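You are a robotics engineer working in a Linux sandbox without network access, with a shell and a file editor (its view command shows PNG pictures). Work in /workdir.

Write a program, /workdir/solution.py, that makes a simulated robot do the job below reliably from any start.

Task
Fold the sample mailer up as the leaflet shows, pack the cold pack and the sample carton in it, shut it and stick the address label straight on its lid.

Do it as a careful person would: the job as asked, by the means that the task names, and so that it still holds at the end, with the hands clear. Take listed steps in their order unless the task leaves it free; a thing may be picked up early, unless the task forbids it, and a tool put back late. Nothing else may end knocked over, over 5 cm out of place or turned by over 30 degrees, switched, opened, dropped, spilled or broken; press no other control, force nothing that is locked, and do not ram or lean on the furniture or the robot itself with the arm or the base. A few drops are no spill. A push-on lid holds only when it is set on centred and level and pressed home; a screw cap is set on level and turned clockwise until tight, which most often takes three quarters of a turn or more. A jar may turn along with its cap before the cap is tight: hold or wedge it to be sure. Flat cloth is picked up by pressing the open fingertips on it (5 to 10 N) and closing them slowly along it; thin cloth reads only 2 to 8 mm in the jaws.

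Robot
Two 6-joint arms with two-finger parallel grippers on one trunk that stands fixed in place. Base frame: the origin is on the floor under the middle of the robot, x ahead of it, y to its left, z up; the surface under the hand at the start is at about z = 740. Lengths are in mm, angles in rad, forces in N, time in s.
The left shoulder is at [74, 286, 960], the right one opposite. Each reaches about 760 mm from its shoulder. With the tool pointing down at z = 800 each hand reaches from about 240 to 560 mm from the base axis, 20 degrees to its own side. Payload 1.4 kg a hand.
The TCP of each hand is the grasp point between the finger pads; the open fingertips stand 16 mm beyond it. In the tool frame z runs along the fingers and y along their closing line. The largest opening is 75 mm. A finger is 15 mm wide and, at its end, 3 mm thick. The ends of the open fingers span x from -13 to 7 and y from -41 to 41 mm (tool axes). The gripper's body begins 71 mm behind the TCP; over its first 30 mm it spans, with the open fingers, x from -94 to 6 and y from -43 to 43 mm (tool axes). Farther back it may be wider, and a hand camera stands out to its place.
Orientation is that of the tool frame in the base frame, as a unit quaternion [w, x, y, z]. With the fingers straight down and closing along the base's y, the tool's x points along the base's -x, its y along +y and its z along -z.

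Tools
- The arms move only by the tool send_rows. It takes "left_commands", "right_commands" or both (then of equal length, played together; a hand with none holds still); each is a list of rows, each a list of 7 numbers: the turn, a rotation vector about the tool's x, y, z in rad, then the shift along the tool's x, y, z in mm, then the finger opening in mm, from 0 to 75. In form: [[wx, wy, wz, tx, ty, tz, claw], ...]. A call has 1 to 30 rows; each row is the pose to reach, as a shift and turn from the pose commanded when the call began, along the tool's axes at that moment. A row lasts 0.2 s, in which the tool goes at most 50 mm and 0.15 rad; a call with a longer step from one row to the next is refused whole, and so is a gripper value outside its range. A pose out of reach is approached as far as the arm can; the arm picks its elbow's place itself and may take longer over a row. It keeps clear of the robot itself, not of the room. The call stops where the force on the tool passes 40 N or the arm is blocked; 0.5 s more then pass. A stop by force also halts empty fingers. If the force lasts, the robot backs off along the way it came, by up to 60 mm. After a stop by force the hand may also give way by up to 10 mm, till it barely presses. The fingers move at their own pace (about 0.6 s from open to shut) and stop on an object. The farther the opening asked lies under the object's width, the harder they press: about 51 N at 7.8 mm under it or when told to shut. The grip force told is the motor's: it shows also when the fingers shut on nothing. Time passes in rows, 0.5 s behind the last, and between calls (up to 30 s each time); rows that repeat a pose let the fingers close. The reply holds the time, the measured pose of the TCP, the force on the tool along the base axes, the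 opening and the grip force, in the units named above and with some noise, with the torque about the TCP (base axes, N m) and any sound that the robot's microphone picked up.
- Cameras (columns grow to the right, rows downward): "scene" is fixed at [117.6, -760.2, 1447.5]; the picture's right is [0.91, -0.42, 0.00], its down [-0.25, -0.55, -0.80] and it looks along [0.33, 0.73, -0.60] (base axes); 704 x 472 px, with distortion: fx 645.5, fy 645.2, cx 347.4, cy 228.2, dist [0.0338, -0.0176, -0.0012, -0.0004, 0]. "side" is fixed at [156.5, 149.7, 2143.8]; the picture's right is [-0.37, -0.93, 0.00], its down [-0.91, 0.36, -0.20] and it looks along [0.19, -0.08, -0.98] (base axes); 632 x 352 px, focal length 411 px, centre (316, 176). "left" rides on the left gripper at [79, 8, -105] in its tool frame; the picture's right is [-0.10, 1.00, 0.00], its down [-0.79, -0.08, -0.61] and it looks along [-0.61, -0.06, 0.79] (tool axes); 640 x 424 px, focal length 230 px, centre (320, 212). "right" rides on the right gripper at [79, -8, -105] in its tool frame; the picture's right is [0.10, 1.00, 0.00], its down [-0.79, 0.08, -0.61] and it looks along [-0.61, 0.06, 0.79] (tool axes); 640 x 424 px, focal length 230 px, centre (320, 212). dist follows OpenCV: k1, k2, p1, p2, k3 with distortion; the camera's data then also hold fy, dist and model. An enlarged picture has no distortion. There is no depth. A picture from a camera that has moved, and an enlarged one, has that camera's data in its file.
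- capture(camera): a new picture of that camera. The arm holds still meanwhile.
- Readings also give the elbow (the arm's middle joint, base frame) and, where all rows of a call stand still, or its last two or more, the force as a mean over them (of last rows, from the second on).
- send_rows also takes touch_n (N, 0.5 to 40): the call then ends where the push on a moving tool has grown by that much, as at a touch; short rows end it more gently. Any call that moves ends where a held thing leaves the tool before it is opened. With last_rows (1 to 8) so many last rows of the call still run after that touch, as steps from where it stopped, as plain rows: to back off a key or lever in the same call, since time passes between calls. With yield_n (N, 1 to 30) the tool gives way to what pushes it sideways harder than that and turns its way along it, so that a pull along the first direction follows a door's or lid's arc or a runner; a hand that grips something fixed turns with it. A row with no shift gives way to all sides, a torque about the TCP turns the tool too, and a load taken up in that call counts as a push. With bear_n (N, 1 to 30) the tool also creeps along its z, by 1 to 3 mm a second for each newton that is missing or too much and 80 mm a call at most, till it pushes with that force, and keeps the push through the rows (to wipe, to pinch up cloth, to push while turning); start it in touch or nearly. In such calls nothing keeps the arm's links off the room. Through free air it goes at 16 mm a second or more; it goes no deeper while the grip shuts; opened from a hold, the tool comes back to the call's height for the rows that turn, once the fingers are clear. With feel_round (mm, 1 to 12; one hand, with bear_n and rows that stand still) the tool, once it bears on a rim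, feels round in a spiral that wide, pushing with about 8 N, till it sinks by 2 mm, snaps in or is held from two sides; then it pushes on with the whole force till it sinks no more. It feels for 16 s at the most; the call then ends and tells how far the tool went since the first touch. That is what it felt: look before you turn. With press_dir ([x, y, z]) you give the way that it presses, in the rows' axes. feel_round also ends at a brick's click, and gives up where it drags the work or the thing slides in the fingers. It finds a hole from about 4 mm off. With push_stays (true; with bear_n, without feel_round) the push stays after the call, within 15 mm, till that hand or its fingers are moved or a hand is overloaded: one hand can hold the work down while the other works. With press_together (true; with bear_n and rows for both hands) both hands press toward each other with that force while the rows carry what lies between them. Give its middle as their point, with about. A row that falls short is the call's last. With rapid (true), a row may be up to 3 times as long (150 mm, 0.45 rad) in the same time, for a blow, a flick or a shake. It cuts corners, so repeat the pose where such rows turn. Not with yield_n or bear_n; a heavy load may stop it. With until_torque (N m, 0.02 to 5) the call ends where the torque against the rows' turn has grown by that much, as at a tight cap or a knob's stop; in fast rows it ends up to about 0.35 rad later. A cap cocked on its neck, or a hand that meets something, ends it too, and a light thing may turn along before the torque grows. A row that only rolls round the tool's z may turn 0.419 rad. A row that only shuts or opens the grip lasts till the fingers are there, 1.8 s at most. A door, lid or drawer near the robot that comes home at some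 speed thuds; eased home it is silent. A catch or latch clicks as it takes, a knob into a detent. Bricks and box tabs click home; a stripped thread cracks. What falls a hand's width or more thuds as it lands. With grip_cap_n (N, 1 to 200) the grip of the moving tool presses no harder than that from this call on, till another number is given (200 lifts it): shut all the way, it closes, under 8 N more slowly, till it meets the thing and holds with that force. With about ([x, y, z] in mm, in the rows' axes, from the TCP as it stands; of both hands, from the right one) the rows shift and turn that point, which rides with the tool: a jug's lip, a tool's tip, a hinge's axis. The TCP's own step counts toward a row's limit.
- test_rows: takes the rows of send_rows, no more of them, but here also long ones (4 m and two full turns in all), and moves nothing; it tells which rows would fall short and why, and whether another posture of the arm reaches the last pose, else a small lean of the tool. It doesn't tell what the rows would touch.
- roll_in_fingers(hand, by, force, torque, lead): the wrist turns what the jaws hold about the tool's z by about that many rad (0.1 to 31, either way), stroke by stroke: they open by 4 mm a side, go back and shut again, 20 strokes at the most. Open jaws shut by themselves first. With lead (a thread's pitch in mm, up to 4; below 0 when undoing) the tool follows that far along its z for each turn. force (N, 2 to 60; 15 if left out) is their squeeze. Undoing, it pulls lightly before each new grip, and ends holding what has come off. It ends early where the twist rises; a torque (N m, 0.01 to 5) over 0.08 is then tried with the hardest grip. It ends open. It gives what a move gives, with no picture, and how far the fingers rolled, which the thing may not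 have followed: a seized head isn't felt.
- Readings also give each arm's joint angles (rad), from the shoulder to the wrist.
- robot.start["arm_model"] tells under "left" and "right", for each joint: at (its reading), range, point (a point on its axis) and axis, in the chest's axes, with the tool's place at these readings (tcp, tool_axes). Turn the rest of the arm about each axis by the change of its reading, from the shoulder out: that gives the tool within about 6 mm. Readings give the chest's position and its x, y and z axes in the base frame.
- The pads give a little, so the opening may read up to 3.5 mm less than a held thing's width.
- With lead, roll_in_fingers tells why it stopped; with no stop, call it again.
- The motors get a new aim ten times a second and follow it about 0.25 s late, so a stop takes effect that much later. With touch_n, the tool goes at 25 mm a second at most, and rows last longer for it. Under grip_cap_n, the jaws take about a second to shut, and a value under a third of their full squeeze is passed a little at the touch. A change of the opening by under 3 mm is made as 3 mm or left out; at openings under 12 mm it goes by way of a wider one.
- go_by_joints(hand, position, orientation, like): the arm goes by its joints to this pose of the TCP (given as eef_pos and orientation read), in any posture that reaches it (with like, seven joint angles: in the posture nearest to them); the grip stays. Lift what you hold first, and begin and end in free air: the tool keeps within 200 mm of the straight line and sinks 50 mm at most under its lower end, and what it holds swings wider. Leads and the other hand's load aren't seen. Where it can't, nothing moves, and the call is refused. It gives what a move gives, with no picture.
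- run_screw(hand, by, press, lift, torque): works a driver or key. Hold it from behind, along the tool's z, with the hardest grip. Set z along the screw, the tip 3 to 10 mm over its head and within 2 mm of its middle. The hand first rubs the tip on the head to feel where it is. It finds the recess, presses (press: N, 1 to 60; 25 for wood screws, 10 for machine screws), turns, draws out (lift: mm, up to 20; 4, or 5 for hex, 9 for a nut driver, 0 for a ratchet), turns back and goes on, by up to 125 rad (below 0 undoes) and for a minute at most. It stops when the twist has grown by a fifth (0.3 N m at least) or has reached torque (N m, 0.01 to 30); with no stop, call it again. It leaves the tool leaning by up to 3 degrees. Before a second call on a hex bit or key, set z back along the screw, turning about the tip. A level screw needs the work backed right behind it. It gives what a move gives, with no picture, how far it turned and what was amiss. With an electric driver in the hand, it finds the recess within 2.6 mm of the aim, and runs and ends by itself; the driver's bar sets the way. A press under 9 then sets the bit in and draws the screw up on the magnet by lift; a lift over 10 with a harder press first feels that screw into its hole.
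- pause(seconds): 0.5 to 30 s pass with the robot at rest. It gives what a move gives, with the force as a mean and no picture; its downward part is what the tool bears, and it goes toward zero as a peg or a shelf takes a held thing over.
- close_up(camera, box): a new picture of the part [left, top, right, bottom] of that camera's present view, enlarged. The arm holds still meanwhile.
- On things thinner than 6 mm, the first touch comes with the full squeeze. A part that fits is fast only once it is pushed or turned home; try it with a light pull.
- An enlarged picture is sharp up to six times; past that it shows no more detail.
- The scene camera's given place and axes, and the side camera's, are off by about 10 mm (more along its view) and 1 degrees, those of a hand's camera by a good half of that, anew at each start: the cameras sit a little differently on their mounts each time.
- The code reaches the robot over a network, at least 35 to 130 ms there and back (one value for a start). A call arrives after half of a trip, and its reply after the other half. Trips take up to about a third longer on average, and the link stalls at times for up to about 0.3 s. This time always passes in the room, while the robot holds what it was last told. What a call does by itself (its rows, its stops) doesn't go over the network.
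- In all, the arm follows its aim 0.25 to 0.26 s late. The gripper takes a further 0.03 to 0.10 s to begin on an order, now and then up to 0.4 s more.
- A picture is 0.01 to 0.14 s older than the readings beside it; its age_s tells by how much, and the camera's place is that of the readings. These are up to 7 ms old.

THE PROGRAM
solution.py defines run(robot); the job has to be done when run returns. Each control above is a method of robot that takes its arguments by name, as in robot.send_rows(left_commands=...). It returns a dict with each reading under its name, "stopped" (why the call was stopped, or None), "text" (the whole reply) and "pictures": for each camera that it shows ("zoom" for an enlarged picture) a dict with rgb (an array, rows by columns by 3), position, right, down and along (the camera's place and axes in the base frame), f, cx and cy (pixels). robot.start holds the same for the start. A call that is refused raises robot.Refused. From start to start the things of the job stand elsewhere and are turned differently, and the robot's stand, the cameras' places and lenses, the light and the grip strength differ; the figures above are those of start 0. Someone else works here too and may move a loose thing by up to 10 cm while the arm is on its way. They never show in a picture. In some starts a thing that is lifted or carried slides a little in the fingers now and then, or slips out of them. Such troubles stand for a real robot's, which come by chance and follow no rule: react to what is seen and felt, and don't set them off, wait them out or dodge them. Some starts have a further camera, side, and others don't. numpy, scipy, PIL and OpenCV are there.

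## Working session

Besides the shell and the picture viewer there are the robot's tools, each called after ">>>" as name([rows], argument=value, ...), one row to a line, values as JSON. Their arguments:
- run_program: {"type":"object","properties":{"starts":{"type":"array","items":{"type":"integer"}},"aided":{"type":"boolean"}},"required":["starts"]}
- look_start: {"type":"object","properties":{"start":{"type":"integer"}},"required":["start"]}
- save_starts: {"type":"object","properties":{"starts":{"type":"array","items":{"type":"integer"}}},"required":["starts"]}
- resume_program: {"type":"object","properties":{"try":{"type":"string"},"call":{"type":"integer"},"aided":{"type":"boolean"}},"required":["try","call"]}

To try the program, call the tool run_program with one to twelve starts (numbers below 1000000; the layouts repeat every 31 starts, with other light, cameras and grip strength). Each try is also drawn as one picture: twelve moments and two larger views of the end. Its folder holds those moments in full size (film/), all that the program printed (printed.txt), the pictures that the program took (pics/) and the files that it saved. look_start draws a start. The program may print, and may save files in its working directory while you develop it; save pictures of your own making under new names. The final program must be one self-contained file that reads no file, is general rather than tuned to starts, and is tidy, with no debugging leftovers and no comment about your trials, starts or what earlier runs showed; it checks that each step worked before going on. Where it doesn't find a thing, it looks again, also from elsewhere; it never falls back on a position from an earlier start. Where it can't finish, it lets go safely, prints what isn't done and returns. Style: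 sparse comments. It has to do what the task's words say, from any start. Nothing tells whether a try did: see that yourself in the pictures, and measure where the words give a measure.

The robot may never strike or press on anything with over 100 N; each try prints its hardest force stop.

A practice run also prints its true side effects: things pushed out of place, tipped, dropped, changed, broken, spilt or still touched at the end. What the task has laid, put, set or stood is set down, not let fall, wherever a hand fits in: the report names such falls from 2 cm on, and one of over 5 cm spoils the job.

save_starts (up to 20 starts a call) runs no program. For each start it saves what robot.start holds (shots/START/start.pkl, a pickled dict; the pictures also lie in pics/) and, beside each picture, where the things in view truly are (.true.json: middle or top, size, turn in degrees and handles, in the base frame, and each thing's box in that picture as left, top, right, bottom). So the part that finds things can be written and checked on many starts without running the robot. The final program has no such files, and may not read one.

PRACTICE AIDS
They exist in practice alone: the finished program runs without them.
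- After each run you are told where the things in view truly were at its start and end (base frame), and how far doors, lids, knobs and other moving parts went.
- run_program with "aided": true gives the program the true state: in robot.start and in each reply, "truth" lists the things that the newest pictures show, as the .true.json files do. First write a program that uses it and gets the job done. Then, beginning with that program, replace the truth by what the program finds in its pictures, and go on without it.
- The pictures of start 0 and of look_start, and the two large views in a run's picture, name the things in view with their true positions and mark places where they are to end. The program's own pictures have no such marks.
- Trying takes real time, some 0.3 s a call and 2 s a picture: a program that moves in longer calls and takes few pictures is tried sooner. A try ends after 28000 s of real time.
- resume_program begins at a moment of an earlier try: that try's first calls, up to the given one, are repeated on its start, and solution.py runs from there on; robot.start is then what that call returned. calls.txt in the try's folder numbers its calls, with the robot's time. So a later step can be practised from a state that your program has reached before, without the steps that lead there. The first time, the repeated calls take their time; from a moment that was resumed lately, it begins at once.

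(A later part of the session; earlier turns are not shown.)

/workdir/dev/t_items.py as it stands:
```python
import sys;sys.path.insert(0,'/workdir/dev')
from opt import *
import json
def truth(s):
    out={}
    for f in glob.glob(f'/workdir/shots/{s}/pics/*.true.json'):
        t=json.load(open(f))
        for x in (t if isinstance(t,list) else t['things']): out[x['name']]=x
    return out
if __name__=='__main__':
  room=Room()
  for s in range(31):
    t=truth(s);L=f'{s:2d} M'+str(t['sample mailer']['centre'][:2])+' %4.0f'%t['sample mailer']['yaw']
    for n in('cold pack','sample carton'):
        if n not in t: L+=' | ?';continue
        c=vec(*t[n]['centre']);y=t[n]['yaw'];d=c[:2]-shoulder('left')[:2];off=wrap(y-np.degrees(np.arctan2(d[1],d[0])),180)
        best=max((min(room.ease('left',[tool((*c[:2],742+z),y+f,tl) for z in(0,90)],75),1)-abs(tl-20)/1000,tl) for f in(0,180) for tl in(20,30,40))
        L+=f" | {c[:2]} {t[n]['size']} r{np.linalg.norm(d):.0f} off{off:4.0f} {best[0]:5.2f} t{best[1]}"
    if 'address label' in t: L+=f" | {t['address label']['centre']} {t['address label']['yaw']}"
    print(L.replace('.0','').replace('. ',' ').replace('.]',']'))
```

```bash
cd /workdir; cat src/k_shut.py src/l_label.py src/e_fit.py
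```

```text
# ---------------------------------------------------------------- shutting the lid

@insisting("the lid could not be gripped")
def hold_lid(b):
    grip = frame("lid", b.angles) @ inv(frame("lid", {"back": 90})) @ tool((-62, 59, 122), 0, 70)
    b.approach("right", 40, backed(grip, 95), to(grip, 12, hold=1))
    b.do("right", [to(claw=0, hold=4)])
    held = b.pinches("right")
    if not held:
        b.let_go("right", 40, 95)
    b.look(["left"], "lid")
    return held


def flap_leg(b, crease, angle):
    """The leg that brings a flap of the lid to this angle with one finger, the other one behind the lid."""
    model = crease.replace("right", "left")
    angles, gap = {**b.angles, model: angle}, np.interp(angle, (80, 115, 140, 172), (75, 52, 38, 8))
    x, y, tilt = (-48, 278.8, 64) if crease == "tuck" else (-118.7, 174, 70)
    T = tool(spot(model, angles, x, y, 0), np.interp(angle, (40, 140), (20, 0)), tilt)
    T = T @ shift(0, gap / 2 + np.interp(angle, (0, 60, 120), (7, 3, 0)), 0)
    return to(T, 9, frame(model, angles)[:3, 2] * b.moment(crease, angle) / 42 * np.interp(angle, (115, 140), (1, 0)), claw=gap)


FLAP_STAGES = (0, 20, 40, 60, 70, 80, 90, 102, 115, 128, 140, 156)


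def fold_flap(b, hand, crease, end):
    """Bends a flap toward the lid and keeps both between the fingers."""
    start = flap_leg(b, crease, min(-28, b.angles[crease] - 20))[0]
    b.approach(hand, 75, backed(start, 50), to(start, 15))
    b.do(hand, [flap_leg(b, crease, k) for k in FLAP_STAGES if k < end - 5], braced=True)
    T, _, push, claw, _ = flap_leg(b, crease, end)
    b.do(hand, [to(T, 5, push, claw if end < 170 else 0, hold=4)])
    b.angles[crease] = end


def release_flap(b, hand, crease):
    """Lets the flap spring back slowly, so that it keeps its set."""
    end, rest = b.angles[crease], 0.557 * b.angles[crease]
    legs = [flap_leg(b, crease, k) for k in FLAP_STAGES[::-1] if rest - 30 < k < end - 5]
    b.do(hand, [to(T, 6, claw=claw, hold=1) for T, _, _, claw, _ in legs] + [to(backed(legs[-1][0], 55), 20)])
    b.angles[crease] = rest


@insisting("the lid's flaps do not stay in")
def fold_flaps(b):
    """Folds the wings square. The tuck flap is left wider, for its spring is what keeps the lid shut."""
    hold_lid(b)
    if b.angles["tuck"] < 52:
        fold_flap(b, "left", "tuck", 122)
        release_flap(b, "left", "tuck")
        b.look(["left"], "tuck", "lid")
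    fold_flap(b, "left", "left wing", 163)
    b.let_go("right", 40, 95)
    b.look(["right"], "lid")
    fold_flap(b, "right", "right wing", 172)
    for hand in ("right", "left"):
        release_flap(b, hand, hand + " wing")
    b.look(HANDS, "lid", "tuck", "left wing", "right wing")
    return min(b.angles["left wing"], b.angles["right wing"]) > 82 and b.angles["tuck"] > 50


@insisting("the lid does not shut")
def shut_lid(b):
    """Lowers the lid with its tuck flap pinched inward, so that this passes behind the front wall."""
    def normal(angle):
        return frame("lid", {"back": 90, "lid": angle})[:3, 2]

    def on_lid(angle, radius, gap, force, lean=0):
        T = tool(spot("lid", {"back": 90, "lid": angle}, -22, 122.2 + radius, 0), 0, 14, 0, lean)
        return to(T @ shift(0, -gap / 2, 0), 7, force * normal(angle), claw=gap)

    def astride(angle, tuck, force, more=0):
        angles = {"back": 90, "lid": angle, "tuck": tuck}
        span = spot("lid", angles, -22, 200, 0) - spot("tuck", angles, -22, 271, 0)
        return on_lid(angle, 77.8, min(75, np.linalg.norm(span) + more), force, np.degrees(np.arctan2(span[2], span[1])))

    def touch():
        _, y, z = tf(b.tip("left"), (0, b.gap("left") / 2, 0))
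        return np.degrees(np.arctan2(59 - y, z - 65.5)), np.hypot(59 - y, z - 65.5)

    b.hold("right", tool((-86, -25, 66), 0, 45, 90), 12)
    start = on_lid(min(0, b.angles["lid"]) - 8, 100, 75, 0)[0]
    b.approach("left", 75, backed(start, 50), to(start, 12))
    b.do("left", [on_lid(k, 100, 75, force) for k, force in ((0, 1), *((k, 2.5) for k in range(10, 71, 10)), (55, 1), (35, 0))], braced=True)
    rest = min(80, b.angles["tuck"])
    over = astride(42, rest, 0, 16)
    b.do("left", [to(backed(over[0], 25), 12, claw=over[3]), over], free=True)
    b.rig.settle("left")
    b.do("left", [astride(48, rest, 0.6, 8)], braced=True)
    b.do("left", [astride(48, k, 0.3) for k in (80, 95, 110, 122)] + [astride(48, 122, 0.3, -5)[:4] + (3,)], braced=True, grip_cap_n=10)
    (angle, radius), grip = touch(), b.tip("left")
    b.do("left", [to(about((0, 59, 64.5), rx(k - angle)) @ grip, 6, 4 * (k - 40) / radius * normal(k)) for k in np.linspace(angle, 70, 4)], braced=True)
    (angle, radius), lean = touch(), np.degrees(np.arcsin(b.tip("left")[2, 1]))
    b.do("left", [on_lid(angle, radius, b.gap("left") + 8, 2.2, lean - 8), on_lid(angle + 1, radius, 52, 2.6, 12), on_lid(angle + 3, radius, 70, 3, 4)], braced=True, grip_cap_n=200)
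    b.do("left", [on_lid(83, radius, 75, 5, 2), on_lid(90, radius, 75, 6), to(force=-10 * UP, hold=2)], braced=True)
    b.angles.update({"lid": 88, "tuck": 90, "left wing": 90, "right wing": 90})
    for hand in HANDS:
        b.lift_off(hand)
    b.lookout("right")
    b.hold("left", tool((-22, -42, 66), 0, 14), 22)
    b.lift_off("left")
    b.look(HANDS, "lid")
    return b.angles["lid"] > 85


# ---------------------------------------------------------------- the label

LABEL_PLACE = shift(15, 0, 65.5)


def label_grip(heading):
    """The right hand's pose in the frame of the label that it holds by the near edge."""
    return tool((0, -13, 0), heading, 90, -90)


def peeling(heading, slope):
    """The right hand's pose for taking the label, in the frame of the label on its feeder."""
    return shift(0, -8, 0) @ pose(rx(-slope)) @ tool((0, 0, 0), heading, 90, -90)


def tilted_label(slope, height=0):
    """The label's pose in the mailer's frame, with its far edge over its place on the lid."""
    return raised(LABEL_PLACE, height) @ about((0, 22, 0), rx(-slope))


def plan_label(b, M):
    """How easily the label goes from its feeder to the lid at M, the grip's heading and the slopes at both ends."""
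    solids, options = [BEAM, TABLETOP] + mailer_solids(M, b.angles), []
    for heading in range(80, 161, 10):
        taking = best((ease("right", [backed(b.things[LABEL] @ peeling(heading, slope), d) for d in (0, 50)], solids, hull(40, 48))
                       - abs(slope - 30) / 200, slope) for slope in range(15, 51, 5))
        laying = best((ease("right", [shift(*M[:3, :3] @ (0, 0, z)) @ M @ shift(x, 0, 0) @ tilted_label(slope) @ label_grip(heading)
                                      for x, z in ((0, 30), (0, 0), (0, -6))], solids, hull(12, 48)) - abs(slope - 31) / 200, slope) for slope in (28, 31, 34))
        options.append((min(taking[0], laying[0]) - abs(heading - 115) / 500, heading, taking[1], laying[1]))
    return best(options)


def turn_mailer(b):
    """Turns the shut mailer counterclockwise by a push on the front of its left wall."""
    start = tool((-108, -42, 35), 0, 35)
    b.approach("left", 0, raised(backed(start, 30), 20), to(start, 10))
    b.do("left", [to(shift(55, 4, 0) @ start, 5, (2, 0, 0), hold=1), to(start, 12), to(raised(backed(start, 30), 40), 20)])
    b.M = b.M @ about((20, 20, 0), rz(20))
    b.look(HANDS)


def peel_label(b, heading, slope):
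    """Takes the label off its feeder by the free edge."""
    T = b.things[LABEL]
    b.travel("right", backed(T @ peeling(heading, slope), 45), 40)
    b.rig.settle("right")
    seen = sight_near(b, "right", LABEL, T)
    if seen is not None and apart(seen, T)[0] < 15:
        note(b, LABEL, seen)
    T = b.things[LABEL]
    b.rig.follow("right", [to(T @ peeling(heading, slope), 8, hold=1)], free=True)
    b.rig.settle("right", 0.6)
    b.rig.follow("right", [to(claw=20, hold=1), to(claw=0, hold=6)], grip_cap_n=10)
    b.rig.follow("right", [to(T @ shift(0, -back, up) @ peeling(heading, slope), step) for back, up, step in ((3, 8, 3), (10, 25, 5), (20, 50, 8))])


def label_seen(b, expected):
    """The label's pose in the frame of the one expected, as the left hand's camera sees it, else None."""
    for headings in ((15, 30, 0, 45), (-30, -15, -45)):
        b.lookout("left", headings)
        seen = sight_near(b, "left", LABEL, expected)
        if seen is not None:
            return flat(*(inv(expected) @ seen)[:2, 3], wrap(yaw_of(inv(expected) @ seen), 180), 0)
    return None


def pinning(b, point):
    """The left hand's pose with its open fingertips on the lid, to the left and right of a point."""
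    poses = [tool(point, 0, 0, roll, lean) for roll in (90, -90) for lean in (0, -10, -20, -30)]
    solids = b.solids("left")
    return best((ease("left", [b.M @ T, b.M @ raised(T, 40)], solids, hull(44, 40)) - k / 200, T) for k, T in enumerate(poses))[1]


@insisting("the label did not come onto the lid")
def lay_label(b):
    find(b, LABEL)
    _, heading, taking, laying = plan_label(b, b.M)
    peel_label(b, heading, taking)
    grip = label_grip(heading)
    if not b.carry("right", b.M @ tilted_label(laying, 30) @ grip, tf(inv(grip), corners_of(LABEL))):
        return False
    b.rig.follow("right", [to(b.M @ tilted_label(laying, 10) @ grip, 8, hold=1)], free=True)
    b.rig.settle("right")
    off = label_seen(b, b.rig.tip("right") @ inv(grip))
    if off is None:
        b.rig.follow("right", [to(b.M @ tilted_label(laying, 50) @ grip, 12, claw=40)], grip_cap_n=200)
        return False
    touching = b.M @ tilted_label(laying) @ inv(off) @ grip
    b.rig.follow("right", [to(raised(touching, 7), 3, hold=1)])
    b.rig.settle("right")
    b.rig.follow("right", [to(touching, 2), to(force=-UP, hold=1)])
    opened, away = shift(*6 * tilted_label(laying)[:3, 2] @ b.M[:3, :3].T) @ touching, -b.M[:3, 1]
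    lowered = shift(*5 * away - 11 * UP) @ opened
    b.rig.follow("right", [to(opened, 3, claw=12, hold=3), to(lowered, 2, -UP, hold=2)], grip_cap_n=200)
    pin = pinning(b, tf(LABEL_PLACE, (0, 12, 1)))
    b.approach("left", 44, raised(pin, 40), to(raised(pin, 8), 8))
    b.rig.settle("left")
    b.do("left", [to(pin, 2), to(force=-4 * UP, hold=1), to(force=-8 * UP, hold=2)])
    b.rig.follow("right", [to(shift(*30 * away) @ lowered, 2, hold=1), to(shift(*36 * away + 40 * UP) @ lowered, 8)])
    b.lift_off("left", 40)
    return True


def stick_label(b):
    for _ in range(3):
        if plan_label(b, b.M)[0] < 0.4:
            turn_mailer(b)
    lay_label(b)
    b.travel("right", park("right"))
    for y, claw in ((0, 0), (-12, 64), (12, 64)):
        T = pinning(b, tf(LABEL_PLACE, (0, y, 0)))
        b.do("left", [to(raised(T, 25), 15, claw=claw, hold=3), to(raised(T, 8), 8), to(T, 3), to(force=-8 * UP, hold=2)])
        b.lift_off("left", 25)
    b.look(["left"])
    off = label_seen(b, b.M @ LABEL_PLACE)
    if off is None or abs(yaw_of(off)) > 6:
        raise Trouble("the label does not lie straight on the lid")


# ---------------------------------------------------------------- finding the partly folded mailer

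CREASES = list(PANELS)[1:]


def lineage(panel):
    return [] if panel is None else [panel] + lineage(PANELS[panel][0])


def panel_rim(outline):
    """Points on an outline, each with its outward direction."""
    P, D = edge_points([outline], 5)
    return P, np.c_[D[:, 1], -D[:, 0]] * np.sign(cv2.contourArea(np.float32(outline), True))


RIMS = [panel_rim(outline) for *_, outline in PANELS.values()]
CHARTS = [cv2.fillPoly(np.zeros((640, 640), np.uint8), [np.int32(np.round((outline + 320) * 16))], 1, shift=4) for *_, outline in PANELS.values()]
MOVES = np.array([[crease in lineage(panel) for crease in CREASES] for panel in PANELS])


class Outlines:
    """The edges of the mailer's panels that a picture should show, and what it does show across them."""

    def __init__(self, view):
        rgb = cv2.GaussianBlur(view.rgb.astype(np.float32), (0, 0), 0.8)
        self.view, self.red, self.tint = view, rgb[..., 0].copy(), rgb[..., 0] - rgb[..., 2]
        self.card, self.open = view.mask("card"), view.open()

    def expect(self, frames):
        """The edges' points, the directions across them, their panels, and which of them have no card behind."""
        eye, parts = self.view.pose[:3, 3], []
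        for k, (F, (P, N)) in enumerate(zip(frames, RIMS)):
            e = tf(inv(F), eye)
            facing = np.sum((e[:2] - P) * N, 1) > 0
            X, side = np.c_[P, CARD * (facing != (e[2] > CARD / 2))], np.c_[N, 0 * facing]
            across = np.cross(X - e, np.c_[-N[:, 1], N[:, 0], 0 * facing])
            across /= np.linalg.norm(across, axis=1)[:, None]
            across *= np.sign(np.sum(across * (side + (0, 0, 1) * (X[:, 2:] - CARD / 2)), 1))[:, None]
            parts.append((tf(F, X), across @ F[:3, :3].T, np.full(len(P), k)))
        X, N, panel = map(np.concatenate, zip(*parts))
        shown = sample(self.open, self.view.project(X)) > 0.99
        X, N, panel = X[shown], N[shown], panel[shown]
        probes, behind = np.stack([X, X + 3 * N]), []
        for F, chart in zip(frames, CHARTS):
            e, ray = tf(inv(F), eye), (probes - eye) @ F[:3, :3]
            t = (CARD / 2 - e[2]) / (ray[..., 2] + 1e-9)
            cell = np.clip(e[:2] + t[..., None] * ray[..., :2] + 320.5, 0, 639).astype(int)
            behind.append(np.where((t > 0) & (chart[cell[..., 1], cell[..., 0]] > 0), (t - 1) * np.linalg.norm(ray, axis=-1), np.inf))
        behind = np.array(behind)
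        behind[panel, :, np.arange(len(X))] = np.inf
        depth, ground = behind[:, 1].min(0), behind[:, 1].argmin(0)
        normals = np.array([F[:3, 2] for F in frames])
        marked = (depth > 10) | (abs(np.sum(normals[panel] * normals[ground], 1)) < 0.85)
        kept = (behind[:, 0].min(0) > -4) & (depth > -5) & marked
        return X[kept], N[kept], panel[kept], np.isinf(depth[kept])

    def find(self, X, N, outer, reach):
        """For each point, how far across its edge the picture has one, and how clear that is (0 to 1)."""
        s = np.arange(-reach - 3, reach + 3.01, 0.5)
        u = self.view.project(X)
        pixels = u[:, None] + (self.view.project(X + N) - u)[:, None] * s[:, None]
        red, tint, card, free = (sample(image, pixels) for image in (self.red, self.tint, self.card, self.open))
        s, rows = s[6:-6], np.arange(len(X))
        silhouette = (tint[:, 4:-8] - tint[:, 8:-4]) * card[:, :-12] * (1 - card[:, 12:]) / (0.4 * tint.max(1, keepdims=True) + 8)
        shading = abs(red[:, 4:-8] - red[:, 8:-4]) * card[:, :-12] / (0.3 * red.max(1, keepdims=True) + 8)
        drop = np.where(outer[:, None], silhouette, shading) * (free[:, 12:] > 0.99)
        k = np.clip(np.argmax(drop * (1 - 0.4 * abs(s) / reach), 1), 1, len(s) - 2)
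        before, peak, after = drop[rows, k - 1], drop[rows, k], drop[rows, k + 1]
        offset = s[k] + 0.25 * np.clip((before - after) / np.minimum(before - 2 * peak + after, -1e-3), -2, 2)
        return offset, np.clip(1.5 * peak - 0.2, 0, 1) * np.where(outer, 1, 0.6)


def frames_of(M, angles):
    return [M @ frame(panel, angles) for panel in PANELS]


def mailer_points(M, angles):
    """Points on the rims and in the middles of all panels."""
    flat_points = [np.vstack([P[::3], P.mean(0)]) for P, _ in RIMS]
    return np.vstack([tf(F, np.c_[P, 0 * P[:, 0]]) for F, P in zip(frames_of(M, angles), flat_points)])


def search_place(pictures, M, angles, reach, turn):
    """The place near M at which the silhouette fits the card's colour best."""
    steps = np.arange(-reach, reach + 1, 5.0)
    shifts = np.array([(x, y, 0) for x in steps for y in steps])
    edges, options = [], []
    for picture in pictures:
        X, N, _, outer = picture.expect(frames_of(M, angles))
        every = slice(None, None, 1 + int(outer.sum() / 120))
        if outer.any():
            edges.append((picture, tf(inv(M), np.stack([X - 4 * N, X + 4 * N])[:, outer][:, every])))
    for yaw in np.arange(-turn, turn + 1, 3.0):
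        T, scores = M @ pose(rz(yaw)), -np.linalg.norm(shifts, axis=1) / 50 - abs(yaw) / 20
        for picture, probes in edges:
            inside, outside = sample(picture.card, picture.view.project(tf(T, probes)[:, None] + shifts[:, None]))
            scores = scores + np.sum(inside * (1 - outside), 1)
        options.append((scores.max(), shift(*shifts[scores.argmax()]) @ T))
    return best(options)[1]


def search_angle(pictures, M, angles, crease):
    """The angle of a crease at which the edges that move with it are seen best."""
    tried, scores = angles.get(crease, 0) + np.arange(-100, 101, 3.0), []
    tried = tried[(tried > -25) & (tried < 150)]
    for angle in tried:
        frames, score = frames_of(M, {**angles, crease: angle}), -abs(angle - angles.get(crease, 0)) / 25
        for picture in pictures:
            X, N, panel, outer = picture.expect(frames)
            own = MOVES[panel, CREASES.index(crease)]
            if own.any():
                score += np.sum(picture.find(X[own], N[own], outer[own], 2)[1] - np.where(outer[own], 0.35, 0.17))
        scores.append(score)
    return tried[np.argmax(scores)]


def refine(pictures, M, angles, spreads, reaches):
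    """Fits place and angles to the edges; also gives the share of the silhouette that then lies on one."""
    start, count = vec(*[angles.get(c, 0) for c in CREASES]), len(CREASES)
    stiffness = np.r_[1e-4, 1e-4, 1e-3, 1 / spreads ** 2, np.full(3 * len(pictures), 1.0)]
    x = np.zeros(len(stiffness))
    for reach in reaches:
        now = flat(*(M[:2, 3] + x[:2]), yaw_of(M) + x[2])
        frames = frames_of(now, dict(zip(CREASES, start + x[3:3 + count])))
        pivots = np.array([tf(F, (*p, CARD / 2)) for F, (_, p, _, _) in zip(frames, PANELS.values())])[1:]
        axes = np.array([F[:3, :3] @ (d[1], -d[0], 0) for F, (_, _, d, _) in zip(frames, PANELS.values())])[1:]
        rows = []
        for k, picture in enumerate(pictures):
            X, N, panel, outer = picture.expect(frames)
            if len(X):
                own = slice(3 + count + 3 * k, 6 + count + 3 * k)
                J = np.zeros((len(X), len(x)))
                J[:, :2], J[:, own] = N[:, :2], N
                J[:, 2] = np.radians(np.cross(X - now[:3, 3], N)[:, 2])
                J[:, 3:3 + count] = np.radians(np.sum(np.cross(X[:, None] - pivots, N[:, None]) * axes, -1)) * MOVES[panel]
                rows.append((J, *picture.find(X + x[own], N, outer, reach), outer))
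        if not rows:
            return M, angles, 0
        J, offset, clear, outer = map(np.concatenate, zip(*rows))
        step = np.zeros(len(x))
        for softness in (0.6, 0.35, 0.25, 0.25):
            w = 0.3 * clear / (1 + ((offset - J @ step) / (softness * reach + 0.3)) ** 2) ** 2
            step = np.linalg.solve(J.T @ (J * w[:, None]) + np.diag(stiffness), J.T @ (w * offset) - stiffness * x)
        x = x + step
    share = np.sum(outer & (clear > 0.2) & (abs(offset - J @ step) < 1.5)) / (outer.sum() + 20)
    return flat(*(M[:2, 3] + x[:2]), yaw_of(M) + x[2]), dict(zip(CREASES, start + x[3:3 + count])), share


def fit_mailer(views, M, angles, loose, far=False):
    """The mailer's place and angles, of which the loose ones may be far off, and how well they fit (0 to 1)."""
    pictures = [Outlines(view) for view in views]
    if angles["back"] > 20 and angles["left outer"] < 45:
        loose = {"back", *loose}
    spreads = vec(*[15 if crease in loose else 5 for crease in CREASES])
    M = search_place(pictures, M, angles, *((125, 36) if far else (30, 9)))
    M, rough, _ = refine(pictures, M, angles, spreads, (8, 6, 4))
    for crease in sorted(loose, key=lambda c: (len(lineage(c)), c)):
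        rough[crease] = search_angle(pictures, M, {**rough, crease: angles.get(crease, 0)}, crease)
    return refine(pictures, M, {**angles, **{c: rough[c] for c in ("front", "back", *loose)}}, spreads, (8, 6, 4, 3, 2, 2))
```

```bash
cd /workdir; cat dev/build.py dev/lg.sh dev/ed.py; ls dev; ls runs | tail -30
```

```text
import sys,glob,base64,zlib
# build.py                      -> the plain program
# build.py dev [flags] [ck.pkl] [extra.py] -> with the development overlay
s=''.join(open(f).read() for f in sorted(glob.glob('/workdir/src/?_*.py')))
if len(sys.argv)>1:
    a=sys.argv[2:];ck=[x for x in a if x.endswith('.pkl')];ex=[x for x in a if x.endswith('.py')]
    s=s.replace("if step(*args):","if logged(step, args):")
    s=s.replace("agreed = misfit <","print('misfit %.2f sights'%misfit,len(self.sights));agreed = misfit <")
    s+='\nFLAGS=%r\n'%dict((x+'=1').split('=')[:2] for x in a if x not in ck+ex)
    s+='STATE=%r\n'%(base64.b64encode(zlib.compress(open(ck[0],'rb').read())).decode() if ck else None)
    s+=open('/workdir/dev/harness.py').read()+''.join(open(x).read() for x in ex)
compile(s,'solution.py','exec');open('/workdir/solution.py','w').write(s)
#!/bin/bash
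# lg.sh RUN [from-pattern] [m]   (m: with moves)
f=$(ls -d /workdir/runs/$1*)/log.txt
sed -n "/${2:-=====}/,\$p" $f | grep -v -E '^\s+(File|~|\^)|^    [a-zA-Z~^]|^!! look|^Traceback' | { [ -z "$3" ] && grep -v -E '^   m[0-9]' || cat; } | sed -E 's/ (LFE|LBE|RFE|RBE|LO|RO|LT|LI|RT|RI|FW|BW)(8[7-9]|9[0-3])\b//g; s/  +/ /g; s/\[ /[/g; s/ le ri sc si//; s/ [0-9.]+s$//; s/ \| off$//' | cut -c1-170
def sub(p,*pairs):
    p=p if p[0]=='/' else '/workdir/src/'+p;s=open(p).read()
    for a,b in pairs:
        if isinstance(a,tuple): i=s.index(a[0]);j=s.index(a[1],i) if a[1] else len(s);s=s[:i]+b+s[j:]
        else:
            assert a in s,(p,a);s=s.replace(a,b)
    open(p,'w').write(s)
beam.py
bot0.py
build.py
cal16.pkl
calfit.py
calfit2.py
chk.py
common.py
dry.py
e1.py
e10.py
e11.py
e12.py
e13.py
e14.py
e15.py
e16.py
e17.py
e18.py
e19.py
e2.py
e20.py
e21.py
e22.py
e23.py
e24.py
e25.py
e26.py
e27.py
e28.py
e29.py
e3.py
e30.py
e31.py
e32.py
e33.py
e34.py
e35.py
e36.py
e37.py
e38.py
e39.py
e4.py
e40.py
e5.py
e6.py
e7.py
e8.py
e9.py
ed.py
fr.py
harness.py
harness_old.py
kin.py
kin0.py
lay.py
ld.py
lg.sh
lib0.py
lk.py
mont.py
opt.py
outline.py
rect.py
t_choose.py
t_find.py
t_fit.py
t_foot.py
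t_fr.py
t_items.py
t_lay.py
t_limit.py
t_map.py
t_over.py
t_pose.py
t_push.py
t_rect.py
t_sight.py
t_sites.py
t_tab.py
t_things.py
tri.py
vis0.py
x1.py
066_start16
067_start16
068_start16
069_start16
070_start16
071_start16
072_start16
073_start16
074_start16
075_start16
076_start16
077_start16
078_start16
079_start16
080_start16
081_start16
082_start16
083_start0
083_start12
083_start20
083_start27
083_start3
083_start8
084_start27
085_start0
085_start12
085_start20
085_start27
085_start3
085_start8
```

```bash
cd /workdir; cat dev/harness.py; cat dev/t_pose.py dev/opt.py dev/t_choose.py dev/ld.py
```

```text
# ---- development harness
from scipy.optimize import least_squares
import pickle,base64,zlib,time,sys,io,traceback
np.set_printoptions(precision=1,suppress=True,linewidth=200)
T0=time.time();_print=print;LOGF=open('log.txt','w');NOTES=[]
def print(*a): _print(*a,file=LOGF,flush=True)
def flag(*a): print('!!',*a);NOTES.append('[%d] '%ROBOT.n+' '.join(map(str,a)))
class Counted:
    def __init__(s,robot,n=0): s._r=robot;s.n=n;s.start=robot.start;s.Refused=robot.Refused;s.truth={};s.last={};s.pics=0
    def shot(s,tag):
        s.n+=1;r=s._r.capture(camera='scene');cv2.imwrite(f'{tag}{s.n:03d}.jpg',r['pictures']['scene']['rgb'][:,:,::-1],[1,92])
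    def __getattr__(s,k):
        def f(**a):
            s.n+=1;r=getattr(s._r,k)(**a)
            if k in('capture','close_up'):
                s.pics+=1;s.last={t['name'].replace('sample mailer ',''):t for t in r.get('truth') or []};s.truth.update(s.last);RECENT.update(s.last)
            elif k!='pause': RECENT.clear()
            if r.get('stopped'):
                flag('stop in',stack(),str(r['stopped'])[:110]);s.shot('stop')
            x=[l for l in r['text'].split('\n') if not l.startswith(('left_','right_','chest','t:','left joints','right joints','stopped','stops so far','heard: nothing')) and 'f, cx and cy' not in l and l]
            if x and k in('send_rows','pause','go_by_joints'):
                print('  [%d]'%s.n,stack(1),str(x)[:260],r.get('heard',''))
                if 'reach' in str(x) or 'leant' in str(x): NOTES.append('[%d] %s %s'%(s.n,stack(1),str(x).replace('out of reach, approached as far as the arm can','')[:130]))
            return r
        return f
RECENT={}
def stack(n=2):
    f=sys._getframe();L=[]
    while f:
        if f.f_code.co_name not in('stack','f','follow','do','hold','approach','let_go','carry','travel','lift_off','sweep','repeated','<genexpr>','send','logged','look','fit_mailer','g','sighting','sight_near'): L.append(f.f_code.co_name)
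        f=f.f_back
    return '<'.join(L[:n])
class Pk(pickle.Pickler):
    def persistent_id(s,o):
        if isinstance(o,Counted): return 'robot'
        if isinstance(o,type) and o.__name__ in globals() and globals()[o.__name__] is o: return 'cls:'+o.__name__
def checkpoint(name,b):
    with open(f'ck_{name}.pkl','wb') as f: Pk(f).dump((ROBOT.n,name,b))
    print('CK',name,'call',ROBOT.n,'pics',ROBOT.pics,'%.0fs'%(time.time()-T0))
LONG={'front wall':'front','back wall':'back','lid':'lid','tuck flap':'tuck'}
for _h in HANDS: LONG.update({_h+' front ear':_h+' front ear',_h+' back ear':_h+' back ear',_h+' outer wall':_h+' outer',_h+' wall top':_h+' top',_h+' inner wall':_h+' inner',_h+' lid wing':_h+' wing'})
def short(c): return {'front':'FW','back':'BW','lid':'LID','tuck':'TK'}.get(c) or ''.join(w[0].upper() for w in c.split())
def true_state(t):
    A={LONG[k]:v['now'] for k,v in t.items() if k in LONG};m=t.get('sample mailer')
    if m is None: return None,A
    P=[vec(0,0,0)];Q=[vec(*m['centre'])]
    for k,v in t.items():
        p=LONG.get(k,'')
        if p.endswith('outer'): P.append(vec(PANELS[p][1][0],0,0));Q.append(v['pivot'])
        if p in('front','back'): P.append(vec(0,PANELS[p][1][1],0));Q.append(v['pivot'])
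        if p.endswith('inner') and p.replace('inner','outer') in A and p.replace('inner','top') in A: P.append(spot(p,A,PANELS[p][1][0],0));Q.append(v['pivot'])
    P,Q=np.array(P,float),np.array(Q,float)
    x=least_squares(lambda x:np.r_[(tf(flat(*x),P)-Q)[:,:2].ravel(),wrap(x[2]-m['yaw'])],[*m['centre'][:2],m['yaw']]).x
    return flat(*x),A
def fmt(T): return '(%.0f %.0f %.1f)'%(*T[:2,3],yaw_of(T))
def fmt1(T): return '(%.1f %.1f %.1f)'%(*T[:2,3],yaw_of(T))
def angs(A): return ' '.join(f'{short(c)}{A[c]:.0f}' for c in CREASES if c in A and abs(A[c])>1.5)
def wh(b,h,tag=''): print(' ',tag,h,'goal',b.goal(h)[:3,3],'is',b.tip(h)[:3,3],'F',b.axes(h).T@b.rig.reply[h+'_wrist_force'],'gap',b.rig.arms[h].gap)
def snap(b,tag='',cam='scene',room=60):
    v=b.rig.zoom(cam,np.vstack([mailer_points(b.M,b.angles)+d for d in room*np.vstack([np.eye(3),-np.eye(3)[:2]])]))
    if v: cv2.imwrite(f's{ROBOT.n:03d}_{tag}.jpg',v.rgb[:,:,::-1],[1,92])
    M,A=true_state(RECENT);print('  snap',tag,ROBOT.n,fmt1(inv(b.M)@b.off@M) if M is not None else '',angs(A))
def logged(step,args):
    b=args[0]
    if isinstance(b,Rehearsal): return step(*args)
    name=step.__name__+''.join('_'+a.split()[0] for a in args[1:] if isinstance(a,str))
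    if 'hold' not in name: print('>',name,ROBOT.n)
    try: ok=step(*args)
    except Miss as e: flag('miss',name,e);raise
    if not ok: flag('failed',name,'gaps',b.gap('left'),b.gap('right'),angs(b.angles))
    return ok
_fit=fit_mailer
def fit_mailer(views,M0,A0,loose,far=False):
    t=time.time();M,A,share=_fit(views,M0,A0,loose,far);TM,TA=true_state(RECENT);b=BENCH
    if TM is not None: TM=b.off@TM
    if 'keep' in FLAGS:
        V=[dict(v.__dict__,rgb=cv2.imencode('.png',v.rgb)[1]) for v in views];pickle.dump((V,M0,A0,loose,far,TM,TA,stack(),M,A,share),open(f'look{ROBOT.n:03d}.pkl','wb'))
    bad={c:A[c]-TA[c] for c in TA if abs(A[c]-TA[c])>(5 if c in loose or c in('front','back','lid') else 12)};D=inv(TM)@M if TM is not None else np.eye(4)
    print('  look',ROBOT.n,stack(1),''.join(v.name[:2]+' ' for v in views)+'share %.2f'%share,'moved',fmt1(inv(M0)@M),'err',fmt1(D) if TM is not None else '?','|',angs(TA or A),'| off',' '.join(f'{short(c)}{d:+.0f}' for c,d in bad.items()),'%.1fs'%(time.time()-t))
    if bad or np.linalg.norm(D[:2,3])>3.5 or abs(yaw_of(D))>2 or share<=.52:
        if 'quiet' not in FLAGS: flag('look',stack(1),'%.2f'%share,fmt1(D),' '.join(f'{short(c)}{d:+.0f}' for c,d in bad.items()))
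    if 'truth' in FLAGS: return M if TM is None else TM,{**A0,**TA},1
    return M,A,share
_calibrate=calibrate
def calibrate(b,count):
    ok=_calibrate(b,count);M=true_state(RECENT)[0]
    if ok and M is not None: b.off=b.M@inv(M)
    print('calibrated',ok,fmt(b.M),'vs true',fmt1(inv(M)@b.M) if M is not None else '');return ok
_sighting=sighting
def sighting(view,name,near=None):
    T=_sighting(view,name,near);t=ROBOT.last.get(name)
    if view.name in HANDS and stack(1)!='<listcomp>':
        o='  sight %d %s %s '%(ROBOT.n,stack(1),name)+(fmt(T) if T is not None else 'none')
        if t:
            X=BENCH.off@flat(*t['centre'][:2],t['yaw']);o+=' true %s z%.0f tilt %s'%(fmt(X),t['centre'][2],t.get('tilt'))
        print(o)
    return T
def traced(name,after=None):
    f=globals()[name]
    def g(b,*a):
        if isinstance(b,Rehearsal): return f(b,*a)
        print('>',name,ROBOT.n,*[x for x in a if isinstance(x,(str,int))]);r=f(b,*a)
        if after: print('  ',after(b,*a))
        return r
    globals()[name]=g
traced('push_blank',lambda b:'%s true %s'%(fmt(b.M),ROBOT.last.get('sample mailer',{}).get('centre')))
traced('slide',lambda b,n,m:'%s by %s now %s'%(n,m[:2,3],fmt(b.things[n])))
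for _n in('fold_flap','release_flap','peel_label','turn_mailer','seat_tabs'): traced(_n,lambda b,*a:'gaps %s %s'%(b.gap('left'),b.gap('right')))
def run(robot):
    global ROBOT,BENCH
    ROBOT=Counted(robot);k0=0
    if STATE:
        class U(pickle.Unpickler):
            def persistent_load(s,p): return ROBOT if p=='robot' else globals()[p[4:]]
        ROBOT.n,k0,b=U(io.BytesIO(zlib.decompress(base64.b64decode(STATE)))).load()
    else: b=Bench(ROBOT);b.off=np.eye(4)
    BENCH=b;end='done';b.__dict__.setdefault('watching',set())
    for a in b.rig.arms.values(): a.__dict__.setdefault('astray',False)
    try:
        if 'experiment' in globals(): return experiment(b)
        for k,(name,step) in enumerate(STEPS):
            if k0<=k<int(FLAGS.get('stop',99)):
                print('=====',k,name);step(b)
                for v in b.rig.lenses.values(): v.rgb=None
                if k==0: print('leaflet',fmt(b.room.blocks['leaflet'].place@shift(-150,0,0)),'edge',fmt(b.room.edge))
                if k==1: print('sites',*map(fmt,b.sites))
                checkpoint(k+1,b)
        if 'stop' not in FLAGS: withdraw(b)
    except Exception as e:
        end='ENDED in %d %s: %r'%(k if 'k' in locals() else -1,name if 'k' in locals() else '',e);print(traceback.format_exc())
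        if not isinstance(e,Trouble): end+=traceback.format_exc()[-500:]
    finally:
        print(end);_print('\n'.join(NOTES[-12:]));_print(end,'calls',ROBOT.n,'pics',ROBOT.pics,'%.0fs'%(time.time()-T0))
_do=Bench.do
def do(b,hand,legs,*a,**k):
    r=_do(b,hand,legs,*a,**k)
    if not isinstance(b,Rehearsal) and any(x and x in FLAGS.get('trace','').split(',') for x in stack(3).split('<')):
        n=ROBOT.n;v=b.rig.zoom(FLAGS.get('cam','scene'),np.vstack([mailer_points(b.M,b.angles)+d for d in 20*np.vstack([np.eye(3),-np.eye(3)[:2]])]))
        if v: cv2.imwrite(f't{n:03d}.jpg',v.rgb[:,:,::-1],[1,92])
        M,A=true_state(RECENT);arm=b.rig.arms[hand]
        print('   %d %s'%(n,hand[0]),b.goal(hand)[:3,3].round().astype(int),'lag',(b.goal(hand)-b.tip(hand))[:3,3].round().astype(int),'F',b.axes(hand).T@arm.force,'g%.0f'%arm.gap,fmt(inv(b.M)@b.off@M) if M is not None else '',angs(A))
    return r
Bench.do=do
_follow=Rig.follow
def follow(rig,hand,legs,*a,**k):
    r=_follow(rig,hand,legs,*a,**k);b=BENCH;arm=rig.arms[hand]
    if b.M is not None:
        g=b.goal(hand);t=b.tip(hand);q=arm.command;m=np.minimum(q-LOW,HIGH-q)
        print('   m%d %s %s'%(ROBOT.n,stack(1),hand[0]),g[:3,3].round().astype(int),'lag',(g-t)[:3,3].round().astype(int),'F',(b.axes(hand).T@arm.force).round().astype(int),'g%.0f'%arm.gap,'dq',(1000*(q-arm.q)).round().astype(int),'J%d:%.2f'%(m.argmin()+1,m.min()) if m.min()<.1 else '')
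    return r
Rig.follow=follow
import sys;sys.path.insert(0,'/workdir/dev')
from ld import *
def report(b,hand,T,claw=0,tag=''):
    P=b.place(hand,T);q=inverse(hand,P);pts=body(hand,q,hull(claw))
    print(tag,hand,P[:3,3],'q',np.round(q,2).tolist(),'margin %.2f'%margin(hand,P),'beam %.0f'%distances(pts,[BEAM]),*['%s %.0f'%(n[:7],distances(pts,[k.solid()])) for n,k in b.room.blocks.items()],'table %.0f'%(pts[pts[:,2].argsort()][40:,2].min()-TABLE))
    return q
def arms(b,L,R):
    A={h:Arm(h) for h in HANDS}
    for h,(T,c) in zip(HANDS,(L,R)): A[h].q=inverse(h,b.place(h,T));A[h].gap=c
    return [round(distances(body(h,A[h].q,hull(round(A[h].gap))),A[other(h)].solids()).item()) for h in HANDS]
if __name__=='__main__':
    for s in (27,8,0,12,20,16):
        b=load(glob.glob(f'runs/0{79 if s==16 else 83}_start{s}/ck_3.pkl')[0]);print('start',s,b.M[:2,3],yaw_of(b.M))
        H=tool((-20,-88,CARD),30,32,-30);report(b,'right',H,tag='front hold');print(' arms',arms(b,(ear_grip(),0),(H,0)))
        report(b,'right',FLOOR_HOLD,tag='floor hold');print(' arms',arms(b,(ear_grip(),0),(FLOOR_HOLD,0)),arms(b,(ear_grip(back=44),0),(FLOOR_HOLD,0)))
import glob,itertools,numpy as np
exec(''.join(open(f).read() for f in sorted(glob.glob('/workdir/src/?_*.py'))))
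np.set_printoptions(precision=1,suppress=True,linewidth=200)
BALL=np.vstack([np.eye(3),-np.eye(3),[(a,b,c) for a in(-1,1) for b in(-1,1) for c in(-1,1)]]);BALL=BALL/np.linalg.norm(BALL,axis=1)[:,None]
PLACES=((380,0),(405,0),(380,80),(405,80))
def cloud(h,q,claw,depth=45):
    H=hull(claw);pts=links(h,q)[1]
    return np.vstack([tf(forward(h,q),H[H[:,2]<-depth])]+[p+38*BALL for p in(pts[3],pts[4],.7*pts[3]+.3*pts[2])])
def poly_dist(Q,poly):
    A=poly;B=np.roll(poly,-1,0);d=B-A;t=np.clip(((Q[:,None]-A)*d).sum(-1)/(d*d).sum(-1),0,1)
    dist=np.linalg.norm(Q[:,None]-A-t[...,None]*d,axis=-1).min(1)
    cr=((A[:,1]>Q[:,None,1])!=(B[:,1]>Q[:,None,1]))&(Q[:,None,0]<d[:,0]*(Q[:,None,1]-A[:,1])/(d[:,1]+1e-12)+A[:,0])
    return np.where(cr.sum(1)%2,0,dist)
def dense(gap):
    P=[(x,s*(gap/2+t),-d) for d in range(0,88,6) for s in(-1,1) for t in(0,3+.2*d) for x in np.linspace(7,-13-.75*max(0,d-25),2+d//12)]
    P+=[(x,y,z) for x in np.linspace(-94,6,11) for y in np.linspace(-48,48,9) for z in(-87,-102,-117) if z==-87 or abs(y)==48 or x in(-94,6)]
    H=hull(gap);return np.vstack([P,H[H[:,2]<-118],H[-8:]])
def panels(T,angles,gap=0,skip=(),depth=25):
    H=dense(gap);P=tf(T,H[H[:,2]<-depth]);out={}
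    for p in PANELS:
        F=frame(p,angles)
        if p in skip or abs(F[2,2]-1)<1e-6: continue
        Q=tf(inv(F),P);out[p]=np.hypot(poly_dist(Q[:,:2],PANELS[p][3]),Q[:,2]-CARD/2).min()
    return out
def rate(hand,T,force=(0,0,0),states=(),gap=0,others=(),skip=(),places=PLACES,depth=25):
    """T, force in left-hand coordinates; others: poses of the other hand in its left-hand coordinates"""
    W=for_hand(hand,T);F=np.array(force)*(SIDE[hand],1,1);r=dict(joint=9,beam=999,hands=999)
    for x,y in places:
        M=flat(x,y,-90);q=inverse(hand,M@W)
        if q is None: return -9,{}
        c=q+jacobian(hand,q)@(M[:3,:3]@F)/STIFFNESS
        r['joint']=min(r['joint'],margin(hand,M@W),margin(hand,forward(hand,c))+.05)
        if r['joint']<0: return -9,{}
        P=np.vstack([cloud(hand,q,gap),cloud(hand,c,gap)])
        r['beam']=min(r['beam'],np.hypot(np.maximum(P[:,0]-165,0),np.maximum(abs(P[:,2]-835)-25,0)).min())
    for O in others:
        o=other(hand);qo=inverse(o,M@for_hand(o,O))
        if qo is not None: r['hands']=min(r['hands'],np.linalg.norm(cloud(hand,q,gap,20)[::2,None]-cloud(o,qo,0,20)[None,::2],axis=2).min())
    H=dense(gap);r['table']=tf(W,H[H[:,2]<-60])[:,2].min();r['panel']=999
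    for a in states:
        d=panels(W,a,gap,skip,depth)
        if d and min(d.values())<r['panel']: r['panel']=min(d.values());r['which']=min(d,key=d.get)
    return min(r['joint']/.25,r['beam']/25,r['hands']/60,(r['table']+2)/14,r['panel']/18),{k:(v if isinstance(v,str) else round(float(v),2 if k=='joint' else 0)) for k,v in r.items()}
def scan(hand,make,grid,n=5,**k):
    res=[(*rate(hand,make(*g),**k),g) for g in itertools.product(*grid)]
    for s,r,g in sorted(res,key=lambda t:-t[0])[:n]: print('%.2f'%s,g,r)
import sys,time;sys.path.insert(0,'/workdir/dev')
from t_items import *
import pickle
for s in map(int,sys.argv[1:]):
    st=pickle.load(open(f'/workdir/shots/{s}/start.pkl','rb'));t=truth(s);b=Bench(type('R',(),{'start':st}))
    V=list(b.rig.lenses.values());a,L=find_leaflet(V);b.room.blocks['leaflet']=Block(L@shift(150,0,0),(150,240),260);b.room.edge=find_table_edge(V)[1]
    for n in THINGS: note(b,n,flat(*t[n]['centre'][:2],t[n]['yaw']))
    m=t['sample mailer'];b.M=flat(*m['centre'][:2],m['yaw']);t0=time.time();choose_sites(b);o=f'{s:2d} %.0fs '%(time.time()-t0)
    for M,(poses,ml) in zip(b.sites,Rehearsal([raise_walls, fold_ears, roll_sides, fold_flaps, shut_lid]).stages):
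        mg=min(margin(h,M@T) for h,T,c in poses);P=np.vstack([body(h,inverse(h,M@T),hull(c)) for h,T,c in poses if inverse(h,M@T) is not None]+[tf(M,ml)])
        o+='|%.0f %3.0f %4.0f m%.2f b%2.0f f%2.0f l%2.0f'%(*M[:2,3],yaw_of(M),mg,*[min(99,distances(P,[x])) for x in(BEAM,b.room.blocks['feeder'].solid(),b.room.blocks['leaflet'].solid())])
    for n in 2*sorted(GOODS,key=lambda g:-b.things[g][1,3]):
        if not well_placed(b,n):
            mv=free_spot(b,n);p=b.things[n][:2,3];note(b,n,mv@b.things[n]);o+=f' {n[:2]}{p.round().astype(int)}>{b.things[n][:2,3].round().astype(int)}'+('' if well_placed(b,n) else '!')
    print(o,flush=True)
import sys,pickle,glob,time;sys.path.insert(0,'/workdir/dev')
from opt import *
def load(p):
    class U(pickle.Unpickler):
        def persistent_load(s,p): return None if p=='robot' else globals()[p[4:]]
    return U(open(p,'rb')).load()[2]
def residuals(b):
    sv=b.survey
    for view,place,CM,w,ends in sv.sights:
        arm=b.rig.arms.get(view.name)
        cam=arm.base@forward(view.name,view.q+arm.offsets+FLEX*gravity(view.name,view.q)-LASH*view.sense)@arm.mount if arm else b.rig.mounts[view.name]@view.told
        E=inv(cam@CM)@flat(*sv.places[place]);r=np.r_[rotvec(E[:3,:3]),E[:3,3]]
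        print(view.name,place,np.degrees(r[:3]),r[3:],'w %.1f'%np.linalg.norm(w@r),None if ends is None else (view.pixels(tf(inv(arm.mount),finger_ends(view.gap)))-ends).ravel())
    print((sv.unknowns/sv.spread))
if __name__=='__main__': residuals(load(sys.argv[1]))
```

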